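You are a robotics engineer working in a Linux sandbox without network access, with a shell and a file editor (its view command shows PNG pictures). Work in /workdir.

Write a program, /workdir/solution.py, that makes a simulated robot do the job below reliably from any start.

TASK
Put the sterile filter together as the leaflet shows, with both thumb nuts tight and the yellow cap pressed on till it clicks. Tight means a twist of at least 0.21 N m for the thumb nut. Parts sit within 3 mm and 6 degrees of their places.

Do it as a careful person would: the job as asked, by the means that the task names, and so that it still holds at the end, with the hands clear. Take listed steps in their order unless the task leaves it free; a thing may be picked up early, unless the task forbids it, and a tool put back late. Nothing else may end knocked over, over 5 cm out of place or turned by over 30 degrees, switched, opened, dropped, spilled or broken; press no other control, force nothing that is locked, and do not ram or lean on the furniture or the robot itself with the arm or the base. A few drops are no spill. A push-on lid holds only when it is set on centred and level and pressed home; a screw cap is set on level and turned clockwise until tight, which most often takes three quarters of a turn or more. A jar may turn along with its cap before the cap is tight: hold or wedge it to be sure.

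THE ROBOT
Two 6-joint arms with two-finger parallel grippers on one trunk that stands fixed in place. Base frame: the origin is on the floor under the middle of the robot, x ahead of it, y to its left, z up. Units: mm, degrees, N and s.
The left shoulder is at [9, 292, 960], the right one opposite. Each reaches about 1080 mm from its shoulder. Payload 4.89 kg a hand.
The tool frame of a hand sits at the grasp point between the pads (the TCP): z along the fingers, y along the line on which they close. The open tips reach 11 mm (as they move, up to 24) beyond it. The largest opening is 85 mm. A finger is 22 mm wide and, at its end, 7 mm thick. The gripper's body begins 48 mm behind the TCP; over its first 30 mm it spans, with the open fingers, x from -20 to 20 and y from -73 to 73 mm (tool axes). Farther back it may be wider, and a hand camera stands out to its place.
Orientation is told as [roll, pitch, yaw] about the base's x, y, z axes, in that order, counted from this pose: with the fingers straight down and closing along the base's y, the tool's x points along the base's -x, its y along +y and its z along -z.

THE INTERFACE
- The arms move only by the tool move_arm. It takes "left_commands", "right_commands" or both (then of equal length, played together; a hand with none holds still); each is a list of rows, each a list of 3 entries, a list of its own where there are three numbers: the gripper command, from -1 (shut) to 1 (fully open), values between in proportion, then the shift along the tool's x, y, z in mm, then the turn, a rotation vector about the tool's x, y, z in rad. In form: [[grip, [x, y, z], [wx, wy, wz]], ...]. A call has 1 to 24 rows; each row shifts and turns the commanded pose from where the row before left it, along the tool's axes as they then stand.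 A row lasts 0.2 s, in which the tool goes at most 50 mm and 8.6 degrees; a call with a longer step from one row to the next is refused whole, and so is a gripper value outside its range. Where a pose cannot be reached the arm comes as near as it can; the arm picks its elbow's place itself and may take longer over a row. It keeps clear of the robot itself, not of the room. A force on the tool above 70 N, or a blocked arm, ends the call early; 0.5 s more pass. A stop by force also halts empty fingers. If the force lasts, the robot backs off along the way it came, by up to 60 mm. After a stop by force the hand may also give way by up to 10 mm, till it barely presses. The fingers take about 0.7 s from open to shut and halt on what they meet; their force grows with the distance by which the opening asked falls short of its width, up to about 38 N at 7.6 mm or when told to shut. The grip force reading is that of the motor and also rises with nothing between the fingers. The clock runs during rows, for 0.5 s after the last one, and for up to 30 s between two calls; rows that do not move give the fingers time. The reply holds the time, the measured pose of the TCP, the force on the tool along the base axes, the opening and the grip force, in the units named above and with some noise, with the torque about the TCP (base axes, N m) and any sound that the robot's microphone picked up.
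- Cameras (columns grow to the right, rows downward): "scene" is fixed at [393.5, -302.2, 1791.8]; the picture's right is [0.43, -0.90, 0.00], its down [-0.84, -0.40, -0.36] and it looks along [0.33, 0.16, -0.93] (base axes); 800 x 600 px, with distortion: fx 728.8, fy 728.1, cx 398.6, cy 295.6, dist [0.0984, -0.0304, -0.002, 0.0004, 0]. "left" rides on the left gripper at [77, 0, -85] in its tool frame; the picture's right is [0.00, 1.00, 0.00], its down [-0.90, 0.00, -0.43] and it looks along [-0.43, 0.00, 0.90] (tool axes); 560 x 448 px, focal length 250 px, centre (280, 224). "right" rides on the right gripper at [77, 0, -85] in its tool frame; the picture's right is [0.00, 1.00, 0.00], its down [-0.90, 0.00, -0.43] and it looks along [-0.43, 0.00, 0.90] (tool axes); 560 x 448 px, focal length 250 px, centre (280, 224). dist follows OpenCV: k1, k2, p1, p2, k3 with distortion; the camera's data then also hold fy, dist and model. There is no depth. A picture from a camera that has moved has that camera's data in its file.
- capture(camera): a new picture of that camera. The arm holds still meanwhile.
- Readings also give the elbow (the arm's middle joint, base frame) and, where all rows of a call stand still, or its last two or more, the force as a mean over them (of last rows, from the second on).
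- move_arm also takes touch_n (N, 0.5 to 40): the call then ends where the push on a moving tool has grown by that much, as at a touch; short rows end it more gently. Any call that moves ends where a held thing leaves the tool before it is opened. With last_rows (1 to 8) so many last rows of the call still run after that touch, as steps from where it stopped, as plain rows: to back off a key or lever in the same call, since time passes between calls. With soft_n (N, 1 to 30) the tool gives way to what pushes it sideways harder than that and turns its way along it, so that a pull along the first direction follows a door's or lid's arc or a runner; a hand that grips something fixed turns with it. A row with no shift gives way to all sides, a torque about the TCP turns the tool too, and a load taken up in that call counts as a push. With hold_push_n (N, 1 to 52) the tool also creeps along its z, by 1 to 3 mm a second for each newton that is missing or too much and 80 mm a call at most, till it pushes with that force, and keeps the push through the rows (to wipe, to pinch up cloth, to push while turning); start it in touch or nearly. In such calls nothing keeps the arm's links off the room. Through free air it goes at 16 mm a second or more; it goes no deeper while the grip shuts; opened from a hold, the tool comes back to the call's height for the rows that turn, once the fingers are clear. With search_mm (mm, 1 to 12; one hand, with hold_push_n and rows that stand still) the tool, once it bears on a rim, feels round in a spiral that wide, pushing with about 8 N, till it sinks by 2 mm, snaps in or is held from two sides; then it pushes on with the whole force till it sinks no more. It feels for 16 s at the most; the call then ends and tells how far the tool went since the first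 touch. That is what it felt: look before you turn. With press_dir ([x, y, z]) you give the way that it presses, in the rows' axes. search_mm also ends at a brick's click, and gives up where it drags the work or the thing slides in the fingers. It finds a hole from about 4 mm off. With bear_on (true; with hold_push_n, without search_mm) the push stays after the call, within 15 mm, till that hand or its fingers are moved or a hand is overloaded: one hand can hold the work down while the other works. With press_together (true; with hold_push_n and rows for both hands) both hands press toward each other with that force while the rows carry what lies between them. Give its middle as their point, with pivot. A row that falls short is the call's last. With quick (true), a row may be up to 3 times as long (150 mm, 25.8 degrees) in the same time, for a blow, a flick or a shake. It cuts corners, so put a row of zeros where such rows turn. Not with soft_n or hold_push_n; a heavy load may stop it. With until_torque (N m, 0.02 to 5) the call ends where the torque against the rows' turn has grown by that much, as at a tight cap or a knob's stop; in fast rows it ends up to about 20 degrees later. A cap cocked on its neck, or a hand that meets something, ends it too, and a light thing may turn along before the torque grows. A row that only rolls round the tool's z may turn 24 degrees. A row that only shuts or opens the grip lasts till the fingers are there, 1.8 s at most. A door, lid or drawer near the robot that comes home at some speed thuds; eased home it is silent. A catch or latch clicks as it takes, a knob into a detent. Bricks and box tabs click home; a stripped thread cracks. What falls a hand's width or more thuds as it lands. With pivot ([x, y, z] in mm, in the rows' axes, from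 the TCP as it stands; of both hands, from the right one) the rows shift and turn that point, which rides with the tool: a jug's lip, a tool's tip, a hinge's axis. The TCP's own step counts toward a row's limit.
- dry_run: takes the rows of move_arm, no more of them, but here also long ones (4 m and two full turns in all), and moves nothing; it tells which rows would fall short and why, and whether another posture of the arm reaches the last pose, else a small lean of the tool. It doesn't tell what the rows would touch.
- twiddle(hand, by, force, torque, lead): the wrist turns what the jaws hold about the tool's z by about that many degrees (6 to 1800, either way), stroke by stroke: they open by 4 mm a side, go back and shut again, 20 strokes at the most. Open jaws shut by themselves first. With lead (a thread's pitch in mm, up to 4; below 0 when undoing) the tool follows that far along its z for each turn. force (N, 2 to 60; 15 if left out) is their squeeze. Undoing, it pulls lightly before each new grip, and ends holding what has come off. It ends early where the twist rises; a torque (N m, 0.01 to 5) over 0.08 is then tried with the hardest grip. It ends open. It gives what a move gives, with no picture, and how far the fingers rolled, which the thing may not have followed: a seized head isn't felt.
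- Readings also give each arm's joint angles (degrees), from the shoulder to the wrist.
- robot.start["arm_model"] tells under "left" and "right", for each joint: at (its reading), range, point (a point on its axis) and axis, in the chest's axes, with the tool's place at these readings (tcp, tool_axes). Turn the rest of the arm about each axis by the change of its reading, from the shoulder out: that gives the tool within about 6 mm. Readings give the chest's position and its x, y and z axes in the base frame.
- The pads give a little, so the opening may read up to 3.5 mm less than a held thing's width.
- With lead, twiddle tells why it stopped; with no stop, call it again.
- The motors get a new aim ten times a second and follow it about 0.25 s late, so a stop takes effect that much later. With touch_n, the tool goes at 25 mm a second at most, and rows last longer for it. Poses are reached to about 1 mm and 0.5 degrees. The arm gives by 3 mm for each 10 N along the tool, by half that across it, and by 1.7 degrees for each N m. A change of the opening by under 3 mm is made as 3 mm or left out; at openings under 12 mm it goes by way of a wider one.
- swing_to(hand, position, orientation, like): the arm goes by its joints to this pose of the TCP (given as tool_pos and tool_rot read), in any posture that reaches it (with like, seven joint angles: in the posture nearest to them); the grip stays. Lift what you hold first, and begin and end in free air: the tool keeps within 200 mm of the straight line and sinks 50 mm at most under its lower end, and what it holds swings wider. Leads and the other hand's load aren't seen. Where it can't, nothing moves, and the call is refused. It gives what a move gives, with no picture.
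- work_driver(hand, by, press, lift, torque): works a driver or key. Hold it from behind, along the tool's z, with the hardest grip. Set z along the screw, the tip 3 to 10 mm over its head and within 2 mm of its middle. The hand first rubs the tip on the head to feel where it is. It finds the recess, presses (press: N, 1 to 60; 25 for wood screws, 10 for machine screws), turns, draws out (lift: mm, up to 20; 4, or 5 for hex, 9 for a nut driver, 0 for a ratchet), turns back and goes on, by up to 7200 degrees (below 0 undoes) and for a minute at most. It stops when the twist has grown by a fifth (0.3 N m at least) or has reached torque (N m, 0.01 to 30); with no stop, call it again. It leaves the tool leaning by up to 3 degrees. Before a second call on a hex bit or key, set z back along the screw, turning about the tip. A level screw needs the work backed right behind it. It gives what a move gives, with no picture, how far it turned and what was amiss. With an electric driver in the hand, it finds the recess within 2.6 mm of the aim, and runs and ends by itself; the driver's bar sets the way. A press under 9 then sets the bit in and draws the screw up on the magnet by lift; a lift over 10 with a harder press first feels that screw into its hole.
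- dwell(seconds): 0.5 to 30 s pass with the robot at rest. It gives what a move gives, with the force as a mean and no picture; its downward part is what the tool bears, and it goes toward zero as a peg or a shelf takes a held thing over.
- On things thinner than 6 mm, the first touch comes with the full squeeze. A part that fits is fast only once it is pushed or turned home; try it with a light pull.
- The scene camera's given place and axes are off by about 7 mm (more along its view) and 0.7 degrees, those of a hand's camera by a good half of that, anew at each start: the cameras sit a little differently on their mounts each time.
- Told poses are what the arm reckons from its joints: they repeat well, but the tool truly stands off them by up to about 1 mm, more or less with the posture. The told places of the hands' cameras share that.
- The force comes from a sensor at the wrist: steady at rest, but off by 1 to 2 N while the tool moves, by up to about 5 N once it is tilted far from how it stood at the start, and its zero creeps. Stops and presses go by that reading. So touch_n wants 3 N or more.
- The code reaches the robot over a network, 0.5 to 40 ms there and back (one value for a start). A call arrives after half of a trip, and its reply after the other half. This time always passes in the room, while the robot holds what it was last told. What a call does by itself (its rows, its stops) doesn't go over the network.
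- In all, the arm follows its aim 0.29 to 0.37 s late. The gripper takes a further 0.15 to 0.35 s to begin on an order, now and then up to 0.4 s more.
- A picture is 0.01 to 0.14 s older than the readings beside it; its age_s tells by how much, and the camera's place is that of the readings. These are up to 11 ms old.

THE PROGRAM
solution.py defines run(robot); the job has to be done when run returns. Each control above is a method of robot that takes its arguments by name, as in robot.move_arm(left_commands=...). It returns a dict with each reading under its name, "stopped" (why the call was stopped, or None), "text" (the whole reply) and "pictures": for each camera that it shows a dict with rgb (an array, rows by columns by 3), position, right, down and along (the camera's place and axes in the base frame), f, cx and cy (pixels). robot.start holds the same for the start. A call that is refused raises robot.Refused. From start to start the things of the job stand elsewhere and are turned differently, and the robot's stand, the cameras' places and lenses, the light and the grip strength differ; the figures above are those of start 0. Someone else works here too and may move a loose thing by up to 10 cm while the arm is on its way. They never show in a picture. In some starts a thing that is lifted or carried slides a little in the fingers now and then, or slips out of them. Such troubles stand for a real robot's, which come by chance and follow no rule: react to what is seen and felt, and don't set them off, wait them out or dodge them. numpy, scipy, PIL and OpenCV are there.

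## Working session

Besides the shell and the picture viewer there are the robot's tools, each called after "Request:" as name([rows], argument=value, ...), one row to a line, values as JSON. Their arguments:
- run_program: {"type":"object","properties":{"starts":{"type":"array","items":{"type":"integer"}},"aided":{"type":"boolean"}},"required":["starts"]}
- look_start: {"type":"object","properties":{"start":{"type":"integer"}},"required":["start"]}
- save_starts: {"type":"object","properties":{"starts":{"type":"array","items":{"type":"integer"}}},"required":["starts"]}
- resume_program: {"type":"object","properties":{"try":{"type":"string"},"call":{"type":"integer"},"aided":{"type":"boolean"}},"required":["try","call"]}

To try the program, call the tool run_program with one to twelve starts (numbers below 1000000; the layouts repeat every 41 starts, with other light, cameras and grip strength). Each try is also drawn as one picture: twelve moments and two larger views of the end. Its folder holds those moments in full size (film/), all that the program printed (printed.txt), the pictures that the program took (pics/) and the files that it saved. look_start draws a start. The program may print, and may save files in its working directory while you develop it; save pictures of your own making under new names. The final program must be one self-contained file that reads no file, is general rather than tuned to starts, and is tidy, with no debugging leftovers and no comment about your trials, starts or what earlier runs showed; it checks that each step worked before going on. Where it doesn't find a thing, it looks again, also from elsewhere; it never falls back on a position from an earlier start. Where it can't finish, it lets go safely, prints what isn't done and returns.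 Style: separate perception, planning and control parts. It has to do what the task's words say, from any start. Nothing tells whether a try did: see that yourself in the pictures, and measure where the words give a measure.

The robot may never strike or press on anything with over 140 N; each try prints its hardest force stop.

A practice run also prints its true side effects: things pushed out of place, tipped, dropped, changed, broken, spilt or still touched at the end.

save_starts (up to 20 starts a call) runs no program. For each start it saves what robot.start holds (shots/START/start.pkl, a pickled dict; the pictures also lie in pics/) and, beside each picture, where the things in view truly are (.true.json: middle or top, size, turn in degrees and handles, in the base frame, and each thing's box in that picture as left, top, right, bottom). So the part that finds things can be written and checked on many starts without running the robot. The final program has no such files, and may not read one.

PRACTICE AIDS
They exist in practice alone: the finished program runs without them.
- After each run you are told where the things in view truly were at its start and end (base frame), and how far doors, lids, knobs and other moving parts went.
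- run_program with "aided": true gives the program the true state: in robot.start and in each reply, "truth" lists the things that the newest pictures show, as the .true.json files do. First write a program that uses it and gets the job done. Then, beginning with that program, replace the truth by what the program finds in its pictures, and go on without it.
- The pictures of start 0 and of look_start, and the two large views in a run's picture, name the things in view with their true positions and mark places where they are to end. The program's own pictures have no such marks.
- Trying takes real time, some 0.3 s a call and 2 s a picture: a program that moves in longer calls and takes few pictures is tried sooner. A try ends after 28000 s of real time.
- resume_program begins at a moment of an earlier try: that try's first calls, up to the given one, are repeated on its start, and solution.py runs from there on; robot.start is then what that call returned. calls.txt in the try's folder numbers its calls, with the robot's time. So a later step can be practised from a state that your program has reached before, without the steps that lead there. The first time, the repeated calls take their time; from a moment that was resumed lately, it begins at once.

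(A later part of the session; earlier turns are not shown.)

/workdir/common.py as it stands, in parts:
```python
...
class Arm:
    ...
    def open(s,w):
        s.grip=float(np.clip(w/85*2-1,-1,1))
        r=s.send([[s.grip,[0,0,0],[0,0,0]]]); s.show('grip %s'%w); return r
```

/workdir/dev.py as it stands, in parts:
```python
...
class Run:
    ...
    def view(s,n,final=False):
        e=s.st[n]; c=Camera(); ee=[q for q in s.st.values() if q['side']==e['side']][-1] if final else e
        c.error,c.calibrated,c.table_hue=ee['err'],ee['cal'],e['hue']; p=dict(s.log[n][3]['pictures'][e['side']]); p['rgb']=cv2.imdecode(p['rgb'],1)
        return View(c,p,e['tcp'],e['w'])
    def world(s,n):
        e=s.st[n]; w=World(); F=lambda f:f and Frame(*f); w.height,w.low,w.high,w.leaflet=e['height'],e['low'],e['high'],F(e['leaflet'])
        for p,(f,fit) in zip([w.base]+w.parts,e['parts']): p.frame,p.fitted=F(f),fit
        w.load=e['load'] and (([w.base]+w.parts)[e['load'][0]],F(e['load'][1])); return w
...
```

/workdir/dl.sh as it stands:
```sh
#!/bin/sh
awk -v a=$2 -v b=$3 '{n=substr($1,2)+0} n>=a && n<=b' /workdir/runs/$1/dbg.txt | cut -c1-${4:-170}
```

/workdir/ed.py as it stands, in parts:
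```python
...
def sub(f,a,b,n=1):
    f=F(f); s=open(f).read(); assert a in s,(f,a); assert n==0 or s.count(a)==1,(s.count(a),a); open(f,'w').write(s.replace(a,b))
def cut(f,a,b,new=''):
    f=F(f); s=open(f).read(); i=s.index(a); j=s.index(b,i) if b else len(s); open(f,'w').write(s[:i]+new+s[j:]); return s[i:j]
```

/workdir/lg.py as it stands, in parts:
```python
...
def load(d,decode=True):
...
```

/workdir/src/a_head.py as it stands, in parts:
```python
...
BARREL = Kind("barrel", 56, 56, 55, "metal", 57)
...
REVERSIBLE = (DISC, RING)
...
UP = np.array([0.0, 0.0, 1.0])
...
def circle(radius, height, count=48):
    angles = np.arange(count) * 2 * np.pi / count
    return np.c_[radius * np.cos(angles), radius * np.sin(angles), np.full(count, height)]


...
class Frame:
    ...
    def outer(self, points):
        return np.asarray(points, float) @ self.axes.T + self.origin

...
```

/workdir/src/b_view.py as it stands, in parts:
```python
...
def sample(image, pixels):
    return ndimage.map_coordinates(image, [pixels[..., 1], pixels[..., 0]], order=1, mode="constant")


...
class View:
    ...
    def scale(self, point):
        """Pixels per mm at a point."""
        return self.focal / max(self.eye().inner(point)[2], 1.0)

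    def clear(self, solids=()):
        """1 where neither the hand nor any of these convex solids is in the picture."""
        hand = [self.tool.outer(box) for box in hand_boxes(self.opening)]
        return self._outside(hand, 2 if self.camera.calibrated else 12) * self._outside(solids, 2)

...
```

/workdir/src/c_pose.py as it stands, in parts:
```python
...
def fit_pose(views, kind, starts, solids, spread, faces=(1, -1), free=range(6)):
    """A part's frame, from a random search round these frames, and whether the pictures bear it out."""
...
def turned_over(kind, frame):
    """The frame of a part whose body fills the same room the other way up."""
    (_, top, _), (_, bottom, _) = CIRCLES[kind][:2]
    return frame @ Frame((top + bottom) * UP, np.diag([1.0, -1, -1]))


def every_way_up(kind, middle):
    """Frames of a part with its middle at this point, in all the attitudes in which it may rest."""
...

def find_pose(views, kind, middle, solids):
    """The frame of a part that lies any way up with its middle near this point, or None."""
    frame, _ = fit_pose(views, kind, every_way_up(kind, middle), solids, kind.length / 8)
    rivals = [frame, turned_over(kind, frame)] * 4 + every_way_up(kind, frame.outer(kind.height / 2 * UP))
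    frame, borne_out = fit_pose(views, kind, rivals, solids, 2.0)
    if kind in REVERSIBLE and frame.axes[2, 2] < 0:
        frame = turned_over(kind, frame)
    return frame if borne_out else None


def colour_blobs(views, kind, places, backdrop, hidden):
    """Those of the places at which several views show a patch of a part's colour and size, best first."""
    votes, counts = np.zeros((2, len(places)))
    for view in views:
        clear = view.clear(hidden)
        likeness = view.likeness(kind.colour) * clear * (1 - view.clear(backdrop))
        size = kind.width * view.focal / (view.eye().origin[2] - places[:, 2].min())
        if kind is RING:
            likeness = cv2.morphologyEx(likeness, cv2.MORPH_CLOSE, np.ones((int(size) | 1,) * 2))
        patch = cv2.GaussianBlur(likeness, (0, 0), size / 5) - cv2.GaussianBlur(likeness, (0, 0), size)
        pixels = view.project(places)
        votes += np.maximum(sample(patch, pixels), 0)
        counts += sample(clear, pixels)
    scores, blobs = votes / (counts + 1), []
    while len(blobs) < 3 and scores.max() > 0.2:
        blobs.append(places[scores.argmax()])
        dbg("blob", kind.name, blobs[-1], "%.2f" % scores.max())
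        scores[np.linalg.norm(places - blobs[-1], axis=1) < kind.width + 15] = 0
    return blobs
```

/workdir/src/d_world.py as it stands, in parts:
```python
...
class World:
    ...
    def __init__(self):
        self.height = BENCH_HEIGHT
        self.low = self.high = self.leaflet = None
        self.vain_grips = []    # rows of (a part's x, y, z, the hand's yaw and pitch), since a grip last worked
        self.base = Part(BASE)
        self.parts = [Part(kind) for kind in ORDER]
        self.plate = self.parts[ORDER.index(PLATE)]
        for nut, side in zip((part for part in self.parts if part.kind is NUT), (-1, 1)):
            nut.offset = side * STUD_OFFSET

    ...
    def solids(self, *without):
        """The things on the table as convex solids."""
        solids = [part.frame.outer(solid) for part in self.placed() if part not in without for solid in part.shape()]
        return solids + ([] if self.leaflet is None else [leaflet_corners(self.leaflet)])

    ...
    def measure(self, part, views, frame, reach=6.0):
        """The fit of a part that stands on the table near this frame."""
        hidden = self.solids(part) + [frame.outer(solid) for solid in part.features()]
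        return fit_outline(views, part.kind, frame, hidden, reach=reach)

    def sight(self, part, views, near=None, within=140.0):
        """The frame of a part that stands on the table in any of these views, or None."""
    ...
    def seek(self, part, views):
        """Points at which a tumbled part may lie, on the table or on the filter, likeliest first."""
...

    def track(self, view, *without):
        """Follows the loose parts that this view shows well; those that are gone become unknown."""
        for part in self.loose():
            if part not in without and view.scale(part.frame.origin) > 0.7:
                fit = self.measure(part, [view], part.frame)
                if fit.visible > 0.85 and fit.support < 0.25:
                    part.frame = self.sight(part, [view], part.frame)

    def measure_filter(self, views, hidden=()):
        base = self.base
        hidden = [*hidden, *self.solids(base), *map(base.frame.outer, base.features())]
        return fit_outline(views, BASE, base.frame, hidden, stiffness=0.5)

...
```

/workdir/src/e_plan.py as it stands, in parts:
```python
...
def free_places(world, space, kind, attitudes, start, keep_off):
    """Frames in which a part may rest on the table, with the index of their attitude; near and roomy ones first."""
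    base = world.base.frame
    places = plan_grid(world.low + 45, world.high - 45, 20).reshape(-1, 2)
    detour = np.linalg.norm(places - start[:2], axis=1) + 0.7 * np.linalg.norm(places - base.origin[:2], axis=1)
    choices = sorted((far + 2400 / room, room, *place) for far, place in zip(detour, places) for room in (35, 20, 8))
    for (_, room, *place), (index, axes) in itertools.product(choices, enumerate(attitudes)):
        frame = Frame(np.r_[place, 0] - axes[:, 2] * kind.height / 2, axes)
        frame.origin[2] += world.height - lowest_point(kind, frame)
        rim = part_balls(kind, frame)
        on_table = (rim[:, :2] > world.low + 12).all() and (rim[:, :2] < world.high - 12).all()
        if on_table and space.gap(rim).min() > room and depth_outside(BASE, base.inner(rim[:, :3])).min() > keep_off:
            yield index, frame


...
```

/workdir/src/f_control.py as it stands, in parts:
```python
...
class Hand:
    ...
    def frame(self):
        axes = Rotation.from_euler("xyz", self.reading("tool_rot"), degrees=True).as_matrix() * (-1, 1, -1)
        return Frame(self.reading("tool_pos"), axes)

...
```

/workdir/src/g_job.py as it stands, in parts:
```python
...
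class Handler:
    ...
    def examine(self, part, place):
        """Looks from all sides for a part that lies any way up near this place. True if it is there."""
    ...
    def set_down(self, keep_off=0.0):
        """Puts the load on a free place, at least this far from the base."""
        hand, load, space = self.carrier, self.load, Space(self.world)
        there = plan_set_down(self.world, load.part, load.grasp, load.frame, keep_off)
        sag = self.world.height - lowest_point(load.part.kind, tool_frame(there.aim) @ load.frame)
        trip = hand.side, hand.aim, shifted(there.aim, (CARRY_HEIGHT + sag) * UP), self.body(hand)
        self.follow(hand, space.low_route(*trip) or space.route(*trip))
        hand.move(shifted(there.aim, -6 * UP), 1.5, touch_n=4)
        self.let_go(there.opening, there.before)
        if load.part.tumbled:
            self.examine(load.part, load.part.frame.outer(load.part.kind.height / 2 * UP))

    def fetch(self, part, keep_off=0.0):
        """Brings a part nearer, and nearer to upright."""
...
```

```bash
cd /workdir; cat src/c_find.py
```

```text
def polygon(kind):
    """The corners of a part as seen from above, counter-clockwise."""
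    if kind.is_round:
        return circle(kind.width / 2, 0, 16)[:, :2]
    x, y = kind.length / 2, kind.width / 2
    cut = PLATE_CHAMFER if kind is PLATE else 0
    half = [(x, y - cut), (x - cut, y), (cut - x, y), (-x, y - cut)] if cut else [(x, y), (-x, y)]
    return np.r_[half, -np.array(half)]


def prism(corners, low, high):
    return np.r_[np.c_[corners, np.full(len(corners), low)], np.c_[corners, np.full(len(corners), high)]]


def post(radius, low, high, x=0.0):
    return prism(circle(radius, 0, 12)[:, :2] + (x, 0), low, high)


def lowest_point(kind, frame):
    return frame.outer(prism(polygon(kind), 0, kind.height))[:, 2].min()


def displacement(kind, before, after):
    """How far a part, or an end of a long one, has moved between two frames."""
    turn = 0 if kind.is_round else np.linalg.norm(np.cross(before.axes[:, 0], after.axes[:, 0]))
    return np.linalg.norm(after.origin - before.origin) + turn * kind.length / 2


def plan_grid(low, high, step):
    xs, ys = (np.arange(low[i], high[i] + step, step) for i in (0, 1))
    return np.dstack(np.meshgrid(xs, ys, indexing="ij"))


def depth_outside(kind, points):
    """How far points in a part's frame lie outside its footprint; below 0 inside it."""
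    if kind.is_round:
        return np.hypot(points[..., 0], points[..., 1]) - kind.width / 2
    return box_distance(abs(points[..., :2]) - (kind.length / 2, kind.width / 2))


def box_distance(excess):
    """The distance from a box, given by how much a point exceeds it along each axis."""
    return np.linalg.norm(np.maximum(excess, 0), axis=-1) + np.minimum(excess.max(axis=-1), 0)


def mean_under(image, seen, stencil, least_seen):
    """The mean of the seen part of an image under a stencil, at each place."""
    stencil = np.float32(stencil / stencil.sum())
    total, share = (cv2.filter2D(layer, -1, stencil, borderType=cv2.BORDER_CONSTANT) for layer in (image * seen, seen))
    return total / np.maximum(share, least_seen)


def spot(view, kind, low, high, underside, hidden=()):
    """Likely places of an upright part between two corners (x, y), as (score, frame), best first."""
    step = 2.0 if kind.is_round else 3.0
    grid = plan_grid(np.subtract(low, kind.length), np.add(high, kind.length), step)
    green = view.likeness("green")
    own = 1 - green if kind is BASE else view.likeness(kind.colour)
    height = underside + kind.height * (1 if kind.colour == "metal" else 0.55)
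    own, green, seen = view.from_above([own, green, view.clear(hidden)], grid, height)
    if kind is RING:
        own = cv2.dilate(own, np.ones((3, 3)))
    span = step * np.ceil((np.hypot(kind.length, kind.width) / 2 + 16) / step)
    around = plan_grid((-span, -span), (span, span), step)
    yaws = [0] if kind.is_round else range(0, 180, 4)
    scores = []
    for yaw in yaws:
        outside = depth_outside(kind, around @ about_z(yaw)[:2, :2])
        body, border = outside < -1, (outside > 2) & (outside < 13)
        if kind in (RING, BARREL):
            body, border = body & (outside > -8), border | (outside < -13)
        match = mean_under(own, seen, body, 0.7) - mean_under(own, seen, border, 0.4)
        scores.append(match * ramp(mean_under(green, seen, border, 0.4), -0.2, 0.4))
    best, turn = np.max(scores, axis=0), np.argmax(scores, axis=0)
    peaks = (best == ndimage.maximum_filter(best, int(kind.width / step))) & (best > 0.45)
    peaks &= ((grid >= low) & (grid <= high)).all(axis=2)
    found = [(best[i, j], Frame.upright(*grid[i, j], underside, yaws[turn[i, j]])) for i, j in np.argwhere(peaks)]
    return sorted(found, key=lambda item: -item[0])


# The rims that make a part's outline, as (inset from its footprint, height): the top one, and the
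# lower one that shows on the near side or, of the barrel, the bore. The edges are rounded.
RIMS = {BASE: [(0, 14)], PLATE: [(-0.4, 9.4)], BARREL: [(-0.2, 54.3), (9.1, 53.8)],
        DISC: [(0.2, 13.7), (0.7, 0.9)], RING: [(0.2, 14), (1, 0.6)], SEAL: [(0.5, 13), (1.4, 2.8)],
        NUT: [(0, 14.5), (0, 6.4)], CAP: [(0.7, 16.3), (0.5, 0.5)]}


def perimeter(kind):
    """Points round a part's footprint and the way out of it there."""
    if kind.is_round:
        return circle(kind.width / 2, 0), circle(1, 0)
    corners = np.c_[polygon(kind), np.zeros(len(polygon(kind)))]
    points, normals = [], []
    for a, b in zip(corners, np.roll(corners, -1, axis=0)):
        length = np.linalg.norm(b - a)
        for share in np.linspace(4, length - 4, int(length / 4)) / length:
            points.append(a + (b - a) * share)
            normals.append(np.cross(b - a, UP) / length)
    return np.array(points), np.array(normals)


def outline(kind, eye):
    """Points on a part's outline and the way out of it there, in the part's frame.

    Upright metal faces mirror the table, so metal parts show only the outline of their top.
    """
    edge, normals = perimeter(kind)
    rims = [edge - inset * normals + height * UP for inset, height in RIMS[kind]]
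    if kind is BARREL:
        return np.concatenate(rims), np.r_[normals, -normals]
    near_side = ((eye - edge) * normals).sum(axis=1, keepdims=True) > 0
    return np.where(near_side, rims[-1], rims[0]), normals


@dataclass
class Fit:
    frame: Frame
    support: float      # the share of the visible outline that lies on an edge in the picture
    visible: float      # the share of the outline that is visible
    doubt: np.ndarray   # the standard error of each fitted quantity


def fit_outline(views, kind, frame, hidden=(), free=None, reach=6.0, stiffness=0.02):
    """Moves a part's frame along the free axes of Frame.nudged till its outline lies on the edges."""
    free = free or ((0, 1) if kind.is_round else (0, 1, 5))
    moves = np.eye(6)[list(free)]
    layers = [(view, cv2.GaussianBlur(view.contrast(kind.colour), (0, 0), 0.7), view.clear(hidden)) for view in views]
    total = np.zeros(len(free))
    finest = 1.5 if views[0].camera.calibrated else 4.0
    for window in np.geomspace(reach, finest, 5).tolist() + [finest] * 3:
        slopes, offsets, weights, seen = (np.concatenate(column) for column in zip(
            *(edge_offsets(*layer, kind, frame, moves, window) for layer in layers)))
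        weights = weights / (1 + (2 * offsets / window) ** 2)
        normal = slopes.T @ (slopes * weights[:, None]) + np.eye(len(free)) * stiffness
        step = np.linalg.solve(normal, slopes.T @ (weights * offsets) * 1.3 - stiffness * total)
        total += step
        frame = frame.nudged(step @ moves)
    support = ((weights > 0.3) & (abs(offsets) < 0.6 * finest)).sum() / max(seen.sum(), 1)
    return Fit(frame, support, seen.mean(), np.sqrt(np.diag(np.linalg.inv(normal))))


def edge_offsets(view, contrast, clear, kind, frame, moves, window):
    """For each outline point: its pixel shift per move, the way to the edge, the edge's strength, its visibility."""
    points, normals = outline(kind, frame.inner(view.eye().origin))
    pixels = view.project(frame.outer(points))
    along = view.project(frame.outer(points + 0.1 * np.cross(UP, normals))) - pixels
    along /= np.linalg.norm(along, axis=1, keepdims=True) + 1e-9
    out = along[:, ::-1] * (-1, 1)
    steps = np.arange(-np.ceil(2.5 * window), np.ceil(2.5 * window) + 0.1, 0.5)
    lines = pixels[:, None] + steps[:, None] * out[:, None]
    profile = np.mean([sample(contrast, lines + side * along[:, None]) for side in (-2, -1, 0, 1, 2)], axis=0)
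    middles = (steps[1:] + steps[:-1]) / 2
    drop = np.maximum(-np.diff(profile), 0)
    near = np.exp(-0.5 * (middles / window) ** 2)
    offsets = (drop ** 2 * near) @ middles / ((drop ** 2) @ near + 1e-9)
    seen = np.all([sample(clear, pixels + side * out) > 0.99 for side in (-3, 0, 3)], axis=0)
    strength = ramp(-np.diff(profile) @ near, 0.12, 0.45) * seen
    slopes = [((view.project(frame.nudged(0.1 * move).outer(points)) - pixels) * out).sum(axis=1) / 0.1
              for move in moves]
    return np.array(slopes).T, offsets, strength, seen


def leaflet_corners(frame):
    profile = [(0, 0), (LEAFLET_LEAN, LEAFLET_HEIGHT), (LEAFLET_DEPTH, 0)]
    return frame.outer([(x, side * LEAFLET_WIDTH / 2, z) for x, z in profile for side in (-1, 1)])


def find_table(views, height):
    """The table's two corners (x, y) and the frame under the middle of the leaflet's front edge."""
    step = 4.0
    grid = plan_grid((300, -1000), (1500, 600), step)
    greens, seen = np.swapaxes([view.from_above([view.likeness("green") * view.clear(), view.clear()], grid, height)
                                for view in views], 0, 1)
    green = cv2.morphologyEx(np.uint8(greens.max(axis=0) > 0.6), cv2.MORPH_OPEN, np.ones((3, 3)))
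    count, labels, stats, _ = cv2.connectedComponentsWithStats(green)
    green = np.float32(labels == 1 + stats[1:, cv2.CC_STAT_AREA].argmax()) if count > 1 else green
    agreed = green * (greens.sum(axis=0) > 0.6 * seen.sum(axis=0))
    if agreed.sum() * step ** 2 < 300 ** 2:
        raise Trouble("the green table is not in view")
    # Most views show the front and right edges, while the leaflet hides the back one from many.
    low, high = (grid[tuple(np.flatnonzero(mask.sum(axis=axis) * step > 60)[end] for axis in (1, 0))]
                 for mask, end in ((agreed, 0), (green, -1)))

    on_table = np.float32(((grid >= low) & (grid <= high)).all(axis=2))
    around = plan_grid((-280, -280), (280, 280), step)
    best = (0.5, None)
    for yaw in range(-30, 31, 2):
        local = around @ about_z(yaw)[:2, :2]
        outside = box_distance(abs(local - (30, 0)) - (30, LEAFLET_WIDTH / 2))
        border = (outside > 0) & (outside < 16) & (local[..., 0] < 60)
        body = (outside < 0) & (outside > -16)
        score = (mean_under(green, on_table, border, 0.8) - mean_under(green, on_table, body, 0.8)) * on_table
        if score.max() > best[0]:
            best = (score.max(), Frame.upright(*grid.reshape(-1, 2)[score.argmax()], height, yaw))
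    return low, high, best[1]


def find_drain(view, base, hidden):
    """The pixel of the dark drain hole in the middle of the base's cup, or None."""
    expected = base.outer([0, 0, DRAIN_HEIGHT])
    grid = plan_grid(expected[:2] - 12, expected[:2] + 12, 0.25)
    grey, seen = view.from_above([view.rgb.mean(axis=2, dtype=np.float32), view.clear(hidden)], grid, expected[2])
    if seen.min() < 0.99:
        return None
    centre = grid.reshape(-1, 2)[(cv2.GaussianBlur(grey, (0, 0), 7) - cv2.GaussianBlur(grey, (0, 0), 18)).argmin()]
    for _ in range(3):
        radius = np.linalg.norm(grid - centre, axis=2)
        floor, hole = np.median(grey[abs(radius - DRAIN_RADIUS - 3) < 1]), np.median(grey[radius < 1.5])
        if hole > 0.8 * floor:
            return None
        darkness = ramp((floor - grey) / (floor - hole), 0.3, 0.75) * (radius < DRAIN_RADIUS + 2.5)
        centre = np.tensordot(darkness, grid) / darkness.sum()
    return view.project([*centre, expected[2]])


def calibrate(camera, sightings, points_known):
    """Sets the camera's mounting error from (view, point, pixel) sightings.

    Returns how far the points truly lie from where they were thought, and each miss in pixels.
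    """
    spread = np.repeat([4.0, 0.4, 0.01 if points_known else 20.0], 3)
    noise = 0.6 if points_known else 0.2

    def residuals(values):
        misses = [view.project(point + values[6:], values[:6]) - pixel for view, point, pixel in sightings]
        return np.r_[np.ravel(misses) / noise, values / spread]

    solution = least_squares(residuals, np.zeros(9), x_scale=spread)
    solution = least_squares(residuals, solution.x, x_scale=spread, loss="cauchy", f_scale=2.5)
    camera.error, camera.calibrated = solution.x[:6], True
    return solution.x[6:], np.linalg.norm(solution.fun[:-9].reshape(-1, 2), axis=1) * noise
```

```bash
cd /workdir; cat ed.py mkresume.py; python3 - <<'P'
from ed import *
cut('d_world','    def track(self','    def measure_filter','''    def track(self, view, *without):
        """Follows the loose parts that this view shows well; those that are gone stay unknown till they are seen."""
        for part in (part for part in self.parts if not part.fitted and part not in without):
            if part.frame is None:
                part.frame = None if part.tumbled else self.sight(part, [view])
            elif view.scale(part.frame.origin) > 0.7:
                fit = self.measure(part, [view], part.frame)
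                if fit.visible > 0.85 and fit.support < 0.55:
                    part.frame = self.sight(part, [view], part.frame) or (part.frame if fit.support > 0.25 else None)

''')
sub('d_world','''since a grip last worked
''','''since a grip last worked
        self.vain_places = []   # where the part in work was put down and did not come to stand upright
''')
sub('e_plan','''    choices = sorted((far + 2400''','''    detour += sum(60 * (np.linalg.norm(places - vain[:2], axis=1) < 80) for vain in world.vain_places)
    choices = sorted((far + 2400''')
sub('g_job','''            self.examine(load.part, load.part.frame.outer(load.part.kind.height / 2 * UP))
''','''            self.examine(load.part, load.part.frame.outer(load.part.kind.height / 2 * UP))
        self.world.vain_places = self.world.vain_places + [there.aim] if load.part.tumbled else []
''')
P
grep -n "def track" -A14 src/d_world.py
```

```text
import glob
def F(f): return glob.glob('/workdir/src/'+f+'*.py')[0]
def sub(f,a,b,n=1):
    f=F(f); s=open(f).read(); assert a in s,(f,a); assert n==0 or s.count(a)==1,(s.count(a),a); open(f,'w').write(s.replace(a,b))
def cut(f,a,b,new=''):
    f=F(f); s=open(f).read(); i=s.index(a); j=s.index(b,i) if b else len(s); open(f,'w').write(s[:i]+new+s[j:]); return s[i:j]
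# builds solution.py so that it can be resumed at the listed (run, call) moments with the world that was known then
import sys,glob,pickle,base64,numpy as np
sys.path.insert(0,'/workdir'); import lg
S=[]
for a in sys.argv[1:]:
    d,n=a.split(':'); n=int(n); L=lg.load('/workdir/runs/'+d,False); st=[]
    with open('/workdir/runs/'+d+'/state.pkl','rb') as f:
        while True:
            try: st.append(pickle.load(f))
            except Exception: break
    e=[q for q in st if q['n']<=n][-1]; cams={}
    for q in st: cams[q['side']]=(q['err'],q['cal'],q['hue'])
    S.append((np.array(L[n][3]['right_tool_pos']),e,cams))
src=''.join(open(f).read() for f in sorted(glob.glob('/workdir/src/*.py')))
src+='''

import base64 as _b, pickle as _p
def run(robot):
    _, e, cams = min(_p.loads(_b.b64decode(%r)), key=lambda s: np.linalg.norm(s[0] - robot.start['right_tool_pos']))
    job = Job(robot); w = job.world; F = lambda f: f and Frame(*f)
    w.height, w.low, w.high, w.leaflet = e['height'], e['low'], e['high'], F(e['leaflet'])
    for p, (f, fit) in zip([w.base] + w.parts, e['parts']): p.frame, p.fitted, p.tumbled = F(f), fit, f is None
    for s, h in job.hands.items(): h.camera.error, h.camera.calibrated, h.camera.table_hue = cams[s]
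    part = next(p for p in w.parts if not p.fitted); job.in_doubt = True
    try:
        job.persist(job.locate_filter); job.persist(partial(job.fit, part)); print("RECOVERED", part.kind.name)
    except Hopeless as reason: print("HOPELESS", reason)
    job.withdraw()
'''%base64.b64encode(pickle.dumps(S))
open('/workdir/solution.py','w').write(src+open('/workdir/recorder.py').read())
160:    def track(self, view, *without):
161-        """Follows the loose parts that this view shows well; those that are gone stay unknown till they are seen."""
162-        for part in (part for part in self.parts if not part.fitted and part not in without):
163-            if part.frame is None:
164-                part.frame = None if part.tumbled else self.sight(part, [view])
165-            elif view.scale(part.frame.origin) > 0.7:
166-                fit = self.measure(part, [view], part.frame)
167-                if fit.visible > 0.85 and fit.support < 0.55:
168-                    part.frame = self.sight(part, [view], part.frame) or (part.frame if fit.support > 0.25 else None)
169-
170-    def measure_filter(self, views, hidden=()):
171-        base = self.base
172-        hidden = [*hidden, *self.solids(base), *map(base.frame.outer, base.features())]
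173-        return fit_outline(views, BASE, base.frame, hidden, stiffness=0.5)
174-
```

```bash
cd /workdir; python3 mkresume.py 035_start173:118 035_start173:191 027_start168:975 027_start177:347 027_start180:740 028_start184:774 028_start185:443 028_start186:634 028_start186:330 && python3 -m py_compile solution.py
```

```text
Traceback (most recent call last):
  File "/workdir/mkresume.py", line 13, in <module>
    S.append((np.array(L[n][3]['right_tool_pos']),e,cams))
                       ~~~~~~~^^^^^^^^^^^^^^^^^^
KeyError: 'right_tool_pos'
```

Request:
resume_program(try="035_start173", call=118, aided=true)

```text
start 173: the program ran to its end; ended at 1879 s after 877 calls; force stops 0; side effects: none; picture: runs/036_start173/film.png
truly, at the start (base frame, mm): filter base middle [895.0, -311.0, 813.0], turned 91.0 degrees; porous support disc middle [937.0, -106.0, 747.0], turned 93.0 degrees; membrane ring middle [806.0, 24.0, 747.0], turned -57.0 degrees; filter barrel middle [776.0, -117.0, 767.0], turned 127.0 degrees; stepped seal middle [938.0, -488.0, 747.0], turned -6.0 degrees; head plate middle [773.0, -296.0, 754.0], turned 91.0 degrees; thumb nut middle [1007.0, -533.0, 748.0], turned 165.0 degrees; thumb nut middle [792.0, -537.0, 748.0], turned -116.0 degrees; inlet cap middle [812.0, -461.0, 749.0], turned -165.0 degrees; door middle [150.0, -722.0, 999.0], turned to 0.0 degrees (shut 0.0, open 100.0); track shoe middle [596.0, 251.0, 768.0], turned -95.0 degrees; retaining cap middle [490.0, 245.0, 747.0], turned 90.0 degrees
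truly, at the end (base frame, mm): filter base middle [895.0, -311.0, 813.0], turned 91.0 degrees; membrane ring middle [897.0, -310.0, 795.0], turned -15.0 degrees; filter barrel middle [827.0, -336.0, 775.0], turned 92.0 degrees; stepped seal middle [938.0, -488.0, 747.0], turned -6.0 degrees; head plate middle [766.0, -353.0, 754.0], turned 85.0 degrees; thumb nut middle [1007.0, -533.0, 748.0], turned 165.0 degrees; thumb nut middle [792.0, -537.0, 748.0], turned -116.0 degrees; inlet cap middle [812.0, -461.0, 749.0], turned -165.0 degrees
truly, parts that move: door turns from 0 (shut) to 100 (open) degrees: 0 at the start, 0 to 0 on the way, 0 at the end
#73 Trying again: the camera could not be calibrated
#146 Trying again: the camera could not be calibrated
#219 Trying again: the camera could not be calibrated
#292 Trying again: the camera could not be calibrated
#365 Trying again: the camera could not be calibrated
#438 Trying again: the camera could not be calibrated
#511 Trying again: the camera could not be calibrated
#584 Trying again: the camera could not be calibrated
#657 Trying again: the camera could not be calibrated
#730 Trying again: the camera could not be calibrated
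#803 Trying again: the camera could not be calibrated
#876 Trying again: the camera could not be calibrated
#876 Stopped because a step has failed again and again. Not done: support disc, membrane ring, barrel, seal, head plate, thumb nut, thumb nut, cap
```

Request:
resume_program(try="035_start173", call=191, aided=true)

```text
start 173: the program ran to its end; ended at 1998 s after 877 calls; force stops 0; side effects: none; picture: runs/037_start173/film.png
truly, at the start (base frame, mm): filter base middle [895.0, -311.0, 813.0], turned 91.0 degrees; porous support disc middle [937.0, -106.0, 747.0], turned 93.0 degrees; membrane ring middle [806.0, 24.0, 747.0], turned -57.0 degrees; filter barrel middle [776.0, -117.0, 767.0], turned 127.0 degrees; stepped seal middle [938.0, -488.0, 747.0], turned -6.0 degrees; head plate middle [773.0, -296.0, 754.0], turned 91.0 degrees; thumb nut middle [1007.0, -533.0, 748.0], turned 165.0 degrees; thumb nut middle [792.0, -537.0, 748.0], turned -116.0 degrees; inlet cap middle [812.0, -461.0, 749.0], turned -165.0 degrees; door middle [150.0, -722.0, 999.0], turned to 0.0 degrees (shut 0.0, open 100.0); track shoe middle [596.0, 251.0, 768.0], turned -95.0 degrees; retaining cap middle [490.0, 245.0, 747.0], turned 90.0 degrees
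truly, at the end (base frame, mm): filter base middle [895.0, -311.0, 813.0], turned 91.0 degrees; membrane ring middle [897.0, -310.0, 795.0], turned -15.0 degrees; filter barrel middle [777.0, -336.0, 785.0], turned -162.0 degrees; stepped seal middle [938.0, -488.0, 747.0], turned -6.0 degrees; head plate middle [766.0, -359.0, 754.0], turned 85.0 degrees; thumb nut middle [1007.0, -533.0, 748.0], turned 165.0 degrees; thumb nut middle [792.0, -537.0, 748.0], turned -116.0 degrees; inlet cap middle [812.0, -461.0, 749.0], turned -165.0 degrees
truly, parts that move: door turns from 0 (shut) to 100 (open) degrees: 0 at the start, 0 to 0 on the way, 0 at the end
#73 Trying again: the camera could not be calibrated
#146 Trying again: the camera could not be calibrated
#219 Trying again: the camera could not be calibrated
#292 Trying again: the camera could not be calibrated
#365 Trying again: the camera could not be calibrated
#438 Trying again: the camera could not be calibrated
#511 Trying again: the camera could not be calibrated
#584 Trying again: the camera could not be calibrated
#657 Trying again: the camera could not be calibrated
#730 Trying again: the camera could not be calibrated
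#803 Trying again: the camera could not be calibrated
#876 Trying again: the camera could not be calibrated
#876 Stopped because a step has failed again and again. Not done: support disc, membrane ring, barrel, seal, head plate, thumb nut, thumb nut, cap
```

```bash
cd /workdir; python3 mkresume.py 035_start173:119 035_start173:192 027_start168:975 027_start177:347 027_start180:740 028_start184:774 028_start185:443 028_start186:634 028_start186:330 && python3 -m py_compile solution.py; grep -c RECOVERED solution.py
```

```text
1
```

```bash
cd /workdir; cp solution.py tmp/resume_build.py; grep -c RECOVERED solution.py
```

```text
1
```

Request:
resume_program(try="035_start173", call=119, aided=true)

```text
start 173: the program ran to its end; ended at 477 s after 121 calls; force stops 0; side effects: none; picture: runs/038_start173/film.png
truly, at the start (base frame, mm): filter base middle [895.0, -311.0, 813.0], turned 91.0 degrees; porous support disc middle [937.0, -106.0, 747.0], turned 93.0 degrees; membrane ring middle [806.0, 24.0, 747.0], turned -57.0 degrees; filter barrel middle [776.0, -117.0, 767.0], turned 127.0 degrees; stepped seal middle [938.0, -488.0, 747.0], turned -6.0 degrees; head plate middle [773.0, -296.0, 754.0], turned 91.0 degrees; thumb nut middle [1007.0, -533.0, 748.0], turned 165.0 degrees; thumb nut middle [792.0, -537.0, 748.0], turned -116.0 degrees; inlet cap middle [812.0, -461.0, 749.0], turned -165.0 degrees; door middle [150.0, -722.0, 999.0], turned to 0.0 degrees (shut 0.0, open 100.0); track shoe middle [596.0, 251.0, 768.0], turned -95.0 degrees; retaining cap middle [490.0, 245.0, 747.0], turned 90.0 degrees
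truly, at the end (base frame, mm): filter base middle [895.0, -311.0, 813.0], turned 91.0 degrees; membrane ring middle [897.0, -310.0, 795.0], turned -15.0 degrees; filter barrel middle [827.0, -336.0, 775.0], turned 92.0 degrees; stepped seal middle [938.0, -488.0, 747.0], turned -6.0 degrees; head plate middle [766.0, -353.0, 754.0], turned 85.0 degrees; thumb nut middle [1007.0, -533.0, 748.0], turned 165.0 degrees; thumb nut middle [792.0, -537.0, 748.0], turned -116.0 degrees; inlet cap middle [812.0, -461.0, 749.0], turned -165.0 degrees
truly, parts that move: door turns from 0 (shut) to 100 (open) degrees: 0 at the start, 0 to 0 on the way, 0 at the end
#120 HOPELESS the barrel is not to be found
```

Request:
resume_program(try="035_start173", call=192, aided=true)

```text
start 173: the program ran to its end; ended at 720 s after 183 calls; force stops 0; side effects: none; picture: runs/039_start173/film.png
truly, at the start (base frame, mm): filter base middle [895.0, -311.0, 813.0], turned 91.0 degrees; porous support disc middle [937.0, -106.0, 747.0], turned 93.0 degrees; membrane ring middle [806.0, 24.0, 747.0], turned -57.0 degrees; filter barrel middle [776.0, -117.0, 767.0], turned 127.0 degrees; stepped seal middle [938.0, -488.0, 747.0], turned -6.0 degrees; head plate middle [773.0, -296.0, 754.0], turned 91.0 degrees; thumb nut middle [1007.0, -533.0, 748.0], turned 165.0 degrees; thumb nut middle [792.0, -537.0, 748.0], turned -116.0 degrees; inlet cap middle [812.0, -461.0, 749.0], turned -165.0 degrees; door middle [150.0, -722.0, 999.0], turned to 0.0 degrees (shut 0.0, open 100.0); track shoe middle [596.0, 251.0, 768.0], turned -95.0 degrees; retaining cap middle [490.0, 245.0, 747.0], turned 90.0 degrees
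truly, at the end (base frame, mm): filter base middle [895.0, -311.0, 813.0], turned 91.0 degrees; membrane ring middle [896.0, -310.0, 795.0], turned -15.0 degrees; filter barrel middle [895.0, -311.0, 824.0], turned 147.0 degrees; stepped seal middle [938.0, -488.0, 747.0], turned -6.0 degrees; head plate middle [767.0, -362.0, 754.0], turned 85.0 degrees; thumb nut middle [1007.0, -533.0, 748.0], turned 165.0 degrees; thumb nut middle [792.0, -537.0, 748.0], turned -116.0 degrees; inlet cap middle [812.0, -461.0, 749.0], turned -165.0 degrees
truly, parts that move: door turns from 0 (shut) to 100 (open) degrees: 0 at the start, 0 to 0 on the way, 0 at the end
#27 Trying again: the barrel is gone
#182 RECOVERED barrel
```

```bash
cd /workdir; ./dl.sh 038_start173 0 200; echo; ./dl.sh 039_start173 0 200
```

```text
#3 filter [ 895.63 -310.62] 90.98 0.79 0.75 [0.11 0.11 0.11]
#6 filter [ 895.65 -310.59] 90.94 0.79 0.75 [0.11 0.11 0.11]
#18 blob barrel [ 792.   -336.    767.19] 0.68
#18 blob barrel [ 836.   -332.    851.19] 0.36
#18 blob barrel [ 860.   -324.    923.19] 0.29
#29 pose barrel 5 [ 768.85 -333.73  747.41] [ 0.96 -0.07  0.27] 0.27 0.81 False
#29 pose barrel 5 [ 768.83 -333.52  747.21] [ 0.96 -0.06  0.27] 0.27 0.80 False
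#42 pose barrel 5 [ 856.58 -337.23  843.54] [ 0.25 -0.85  0.46] 0.16 0.67 False
#42 pose barrel 5 [ 857.01 -337.08  843.26] [ 0.24 -0.85  0.46] 0.16 0.67 False
#54 pose barrel 5 [ 880.13 -309.21  922.3 ] [0.87 0.02 0.49] 0.18 0.38 False
#54 pose barrel 5 [ 880.2  -309.14  922.23] [0.87 0.02 0.49] 0.18 0.39 False
#66 pose barrel 5 [ 887.56 -303.6   802.57] [-0.64  0.61 -0.46] 0.22 0.65 False
#66 pose barrel 5 [ 898.24 -299.08  796.03] [-0.16 -0.88  0.45] 0.23 0.60 False
#71 blob barrel [ 792.   -332.    767.19] 0.85
#71 blob barrel [ 836.   -332.    851.19] 0.36
#71 blob barrel [ 860.   -324.    923.19] 0.29
#83 pose barrel 5 [ 768.51 -332.3   748.03] [ 0.96 -0.08  0.25] 0.27 0.81 False
#83 pose barrel 5 [ 768.55 -332.4   747.82] [ 0.96 -0.08  0.25] 0.27 0.80 False
#96 pose barrel 5 [ 826.   -316.89  849.05] [-0.78 -0.01  0.63] 0.18 0.38 False
#96 pose barrel 5 [ 825.93 -316.89  849.08] [-0.78 -0.01  0.63] 0.18 0.38 False
#108 pose barrel 5 [ 877.56 -305.59  927.8 ] [0.87 0.02 0.49] 0.18 0.31 False
#108 pose barrel 5 [ 877.63 -305.83  927.38] [0.87 0.02 0.48] 0.18 0.31 False
#120 pose barrel 5 [ 899.12 -313.7   772.03] [ 0.1  -0.14 -0.99] 0.45 0.68 False
#120 pose barrel 5 [ 897.06 -310.17  763.59] [0.12 0.01 0.99] 0.38 0.81 False
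#120 HOPELESS the barrel is not to be found

#4 filter [ 895.25 -310.34] 90.96 0.87 0.76 [0.13 0.1  0.11]
#7 filter [ 895.45 -310.28] 91.02 0.83 0.73 [0.13 0.1  0.11]
#7 pose membrane ring 2 [ 896.67 -310.23  793.81] [-0.06  0.04  1.  ] 0.69 1.00 True
#7 noted membrane ring [ 0.29 -0.82  0.1 ] 1.9 46.3 True False
#10 take barrel right [ 776.63 -335.8   803.16    0.      0.  ] 74 [ 774.01 -357.72] None
#27 Trying again: the barrel is gone
#32 filter [ 895.14 -310.33] 91.15 0.84 0.60 [0.15 0.12 0.12]
#54 filter [ 895.25 -310.53] 91.11 0.87 0.60 [0.15 0.12 0.12]
#66 blob barrel [ 764.   -396.    767.19] 0.53
#66 blob barrel [ 784.   -328.    779.19] 0.40
#66 blob barrel [ 844.   -332.    923.19] 0.34
#77 pose barrel 5 [ 762.05 -402.79  734.12] [-0.01  0.51 -0.86] 0.26 0.86 False
#77 pose barrel 5 [ 762.83 -402.2   727.2 ] [-0.99  0.1  -0.05] 0.30 0.54 False
#89 pose barrel 5 [ 777.22 -336.3   784.27] [-0.1   0.73  0.68] 0.66 0.90 True
#89 pose barrel 5 [ 777.22 -336.31  784.24] [-0.1   0.73  0.68] 0.66 0.89 True
#89 noted barrel [ -3.4  120.88 -47.84] 20.6 6.6 False True
#94 gripped right [ 776.52 -331.25  796.2   -82.14  -24.  ] 47.3888043918765 54.1 20.1
#110 pose barrel 5 [ 775.01 -331.69  783.68] [0.02 0.5  0.87] 0.71 0.95 True
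#110 pose barrel 5 [ 774.97 -331.7   783.66] [0.02 0.5  0.87] 0.71 0.95 True
#110 noted barrel [ -5.19 119.95 -43.17] 13.9 7.3 False True
#114 gripped right [ 775.07 -328.46  796.24   88.13   15.  ] -29.805873758262162 54.1 20.2
#131 pose barrel 5 [ 784.7  -333.6   783.12] [0.24 0.37 0.9 ] 0.70 0.97 True
#131 pose barrel 5 [ 784.74 -333.64  783.12] [0.23 0.37 0.9 ] 0.71 0.97 True
#131 noted barrel [-10.88 104.29 -42.87] 12.3 7.5 False True
#135 gripped right [ 786.12 -331.46  795.84   57.76   12.  ] -26.060724659120115 54.1 22.5
#153 pose barrel 5 [ 776.69 -254.96  766.3 ] [0.01 0.   1.  ] 0.75 0.87 True
#153 pose barrel 5 [ 776.81 -255.1   766.31] [0.   0.01 1.  ] 0.75 0.87 True
#153 noted barrel [ 57.92 117.32 -56.89] 0.2 -0.1 False False
#157 filter [ 895.36 -310.31] 91.07 0.88 0.74 [0.13 0.09 0.1 ]
#157 pose membrane ring 2 [ 896.59 -310.25  793.38] [-0.07  0.04  1.  ] 0.68 1.00 True
#157 noted membrane ring [ 0.31 -0.77 -0.33] 2.1 45.6 True False
#161 take barrel right [ 776.83 -254.88  779.16    0.      0.  ] 74 [ 776.83 -254.88] [ 777.27 -254.93]
#163 gripped right [ 777.27 -254.93  779.16    0.      0.  ] 0.0 54.4 22.7
#164 pose barrel 1 [ 777.2  -255.08  766.79] [ 0.01 -0.    1.  ] 0.59 0.83 True
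#164 held barrel [ 0.    0.   -0.49] True
#165 way [[777, -255, 797, 0, 0], [805, -312, 797, -49, 0], [805, -312, 859, -49, 0], [895, -310, 859, -49, 0]]
#167 pose barrel 1 [ 805.54 -312.39  783.79] [0. 0. 1.] 0.63 0.91 True
#167 held barrel [-0.01 -0.03  0.6 ] True
#170 pose barrel 1 [ 894.69 -310.01  846.09] [-0.01 -0.    1.  ] 0.52 0.85 True
#170 held barrel [-0.02  0.02  0.89] True
#170 moved? 0.8 0.99 0.56
#176 seat barrel [-0.06 -0.03 -0.2   0.03 -0.1 ] [ 0.8 -0.2 -1.6]
#182 filter [ 895.54 -310.32] 91.04 0.96 0.63 [0.14 0.11 0.12]
#182 pose barrel 2 [ 896.13 -309.45  821.91] [-0.03 -0.03  1.  ] 0.75 1.00 True
#182 noted barrel [-0.06  0.27 -1.31] 1.3 54.5 True False
#182 RECOVERED barrel
```

```bash
cd /workdir; export OMP_NUM_THREADS=1 OPENBLAS_NUM_THREADS=1; python3 - <<'P'
from ed import *
cut('c_pose','def find_pose','def colour_blobs','''def find_pose(views, kind, middle, solids):
    """The frame of a part that lies any way up with its middle near this point, or None."""
    for guess in (middle, *(middle + circle(0.55 * kind.width, 0, 6))):
        frame, _ = fit_pose(views, kind, every_way_up(kind, guess), solids, kind.length / 8)
        rivals = [frame, turned_over(kind, frame)] * 4 + every_way_up(kind, frame.outer(kind.height / 2 * UP))
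        frame, borne_out = fit_pose(views, kind, rivals, solids, 2.0)
        if borne_out:
            return turned_over(kind, frame) if kind in REVERSIBLE and frame.axes[2, 2] < 0 else frame
    return None


''')
P
cat > tmp/t173.py <<'P'
exec(open('dev.py').read())
import time
r=Run('038_start173'); print(r.ns)
V=lambda a,b:[r.view(n) for n in r.ns if a<=n<=b]
w=r.world(29); print(w.plate.frame)
if sys.argv[1]=='a':
  for a,b,g in ((19,29,(792,-336,767)),(30,42,(836,-332,851))):
    t=time.time(); print(find_pose(V(a,b),BARREL,np.array(g,float),w.solids()),time.time()-t)
else:
  src=open('src/c_pose.py').read()
  for new in ("counts += sample(clear, pixels)","counts += sample(clear + view.clear(), pixels) / 2","counts += sample(cv2.GaussianBlur(clear, (0, 0), size / 3), pixels)"):
    exec(src.replace("counts += sample(clear, pixels)",new)); print(new); w.seek(w.parts[2],V(7,18))
  for a,b,g in ((55,66,(895,-310,824)),):
    t=time.time(); print(find_pose(V(a,b),BARREL,np.array(g,float),w.solids()),time.time()-t)
P
python3 tmp/t173.py a > tmp/a.txt 2>&1 & python3 tmp/t173.py b > tmp/b.txt 2>&1; wait; cat tmp/a.txt tmp/b.txt
```

```text
[1, 3, 4, 6, 8, 10, 12, 14, 16, 18, 21, 23, 25, 27, 29, 34, 36, 38, 40, 42, 46, 48, 50, 52, 54, 58, 60, 62, 64, 66, 69, 71, 75, 77, 79, 81, 83, 88, 90, 92, 94, 96, 100, 102, 104, 106, 108, 112, 114, 116, 118, 120]
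Frame(origin=array([ 766.38, -352.23,  738.69]), axes=array([[ 0.09, -1.  ,  0.  ],
       [ 1.  ,  0.09,  0.  ],
       [ 0.  ,  0.  ,  1.  ]]))
pose barrel 5 [ 767.99 -333.47  748.77] [ 0.97 -0.08  0.24] 0.27 0.80 False
pose barrel 5 [ 768.13 -332.81  748.99] [ 0.97 -0.08  0.24] 0.27 0.80 False
pose barrel 5 [ 827.04 -336.38  773.78] [ 0.81 -0.11  0.57] 0.57 0.90 True
pose barrel 5 [ 827.04 -336.33  773.87] [ 0.81 -0.11  0.57] 0.57 0.90 True
Frame(origin=array([ 804.71, -333.34,  758.1 ]), axes=array([[ 0.58,  0.02,  0.81],
       [ 0.11,  0.99, -0.11],
       [-0.81,  0.15,  0.57]])) 13.691020965576172
pose barrel 5 [ 856.89 -337.2   843.28] [ 0.25 -0.85  0.46] 0.16 0.67 False
pose barrel 5 [ 856.87 -337.2   843.28] [ 0.25 -0.85  0.46] 0.16 0.66 False
pose barrel 5 [ 856.94 -337.19  843.35] [ 0.25 -0.85  0.46] 0.16 0.67 False
pose barrel 5 [ 856.99 -337.1   843.28] [ 0.25 -0.85  0.46] 0.16 0.66 False
pose barrel 5 [ 854.31 -296.84  859.94] [0.25 0.77 0.59] 0.10 0.51 False
pose barrel 5 [ 854.37 -296.84  859.94] [0.25 0.77 0.59] 0.10 0.51 False
pose barrel 5 [ 829.79 -295.56  854.74] [-0.78 -0.01  0.62] 0.17 0.31 False
pose barrel 5 [ 829.76 -295.77  854.64] [-0.78 -0.01  0.62] 0.17 0.31 False
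pose barrel 5 [ 807.61 -337.35  824.97] [-0.78  0.    0.63] 0.18 0.52 False
pose barrel 5 [ 807.58 -336.6   824.76] [-0.78  0.01  0.63] 0.19 0.52 False
pose barrel 5 [ 806.97 -335.45  823.58] [-0.78  0.01  0.62] 0.18 0.53 False
pose barrel 5 [ 806.12 -337.83  822.72] [-0.78 -0.01  0.62] 0.19 0.53 False
pose barrel 5 [ 855.61 -340.98  853.05] [-0.32  0.8  -0.5 ] 0.17 0.52 False
pose barrel 5 [ 856.94 -337.16  843.27] [ 0.25 -0.85  0.46] 0.16 0.66 False
None 47.88554835319519
[1, 3, 4, 6, 8, 10, 12, 14, 16, 18, 21, 23, 25, 27, 29, 34, 36, 38, 40, 42, 46, 48, 50, 52, 54, 58, 60, 62, 64, 66, 69, 71, 75, 77, 79, 81, 83, 88, 90, 92, 94, 96, 100, 102, 104, 106, 108, 112, 114, 116, 118, 120]
Frame(origin=array([ 766.38, -352.23,  738.69]), axes=array([[ 0.09, -1.  ,  0.  ],
       [ 1.  ,  0.09,  0.  ],
       [ 0.  ,  0.  ,  1.  ]]))
counts += sample(clear, pixels)
blob barrel [ 792.   -336.    767.19] 0.68
blob barrel [ 836.   -332.    851.19] 0.36
blob barrel [ 860.   -324.    923.19] 0.29
counts += sample(clear + view.clear(), pixels) / 2
blob barrel [ 812.   -336.    779.19] 0.59
counts += sample(cv2.GaussianBlur(clear, (0, 0), size / 3), pixels)
blob barrel [ 816.   -336.    767.19] 0.76
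blob barrel [ 844.   -328.    845.19] 0.36
blob barrel [ 864.   -320.    917.19] 0.25
pose barrel 5 [ 906.52 -309.27  797.32] [-0.84  0.01  0.54] 0.24 0.62 False
pose barrel 5 [ 902.7  -314.37  777.3 ] [ 0.37 -0.25 -0.9 ] 0.40 0.60 False
pose barrel 5 [ 898.61 -314.45  772.5 ] [ 0.1  -0.18 -0.98] 0.45 0.69 False
pose barrel 5 [ 894.72 -309.3   764.75] [-0.09  0.08  0.99] 0.40 0.85 False
pose barrel 5 [ 895.11 -303.95  774.22] [-0.06  0.32 -0.95] 0.43 0.66 False
pose barrel 5 [ 894.41 -309.26  768.75] [ 0.09 -0.08 -0.99] 0.40 0.84 False
pose barrel 5 [ 903.2  -305.33  778.62] [ 0.35  0.32 -0.88] 0.36 0.59 False
pose barrel 5 [ 901.76 -311.79  780.12] [ 0.54 -0.27 -0.79] 0.29 0.71 False
pose barrel 5 [ 889.15 -317.82  796.73] [0.58 0.6  0.55] 0.21 0.63 False
pose barrel 5 [ 897.34 -314.88  773.07] [ 0.05 -0.2  -0.98] 0.44 0.66 False
pose barrel 5 [ 900.35 -319.71  795.19] [-0.34  0.75  0.57] 0.25 0.61 False
pose barrel 5 [ 900.76 -314.06  773.63] [ 0.2  -0.19 -0.96] 0.43 0.64 False
pose barrel 5 [ 900.7  -314.32  774.18] [ 0.22 -0.23 -0.95] 0.44 0.64 False
pose barrel 5 [ 897.07 -312.29  767.4 ] [-0.19  0.19  0.96] 0.34 0.81 False
None 48.4764506816864
```

```bash
cd /workdir; python3 - <<'P'
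from ed import *
sub('c_pose','counts += sample(clear, pixels)','counts += sample(cv2.GaussianBlur(clear, (0, 0), size / 3), pixels)')
P
cp -r src bak/src_1930; ./final.sh; cp solution.py bak/final_1930.py; grep -n "open(\|pickle\|truth" solution.py
```

```text
1987 solution.py
once: ['staticmethod', 'dict', '__matmul__', 'isinstance']
```

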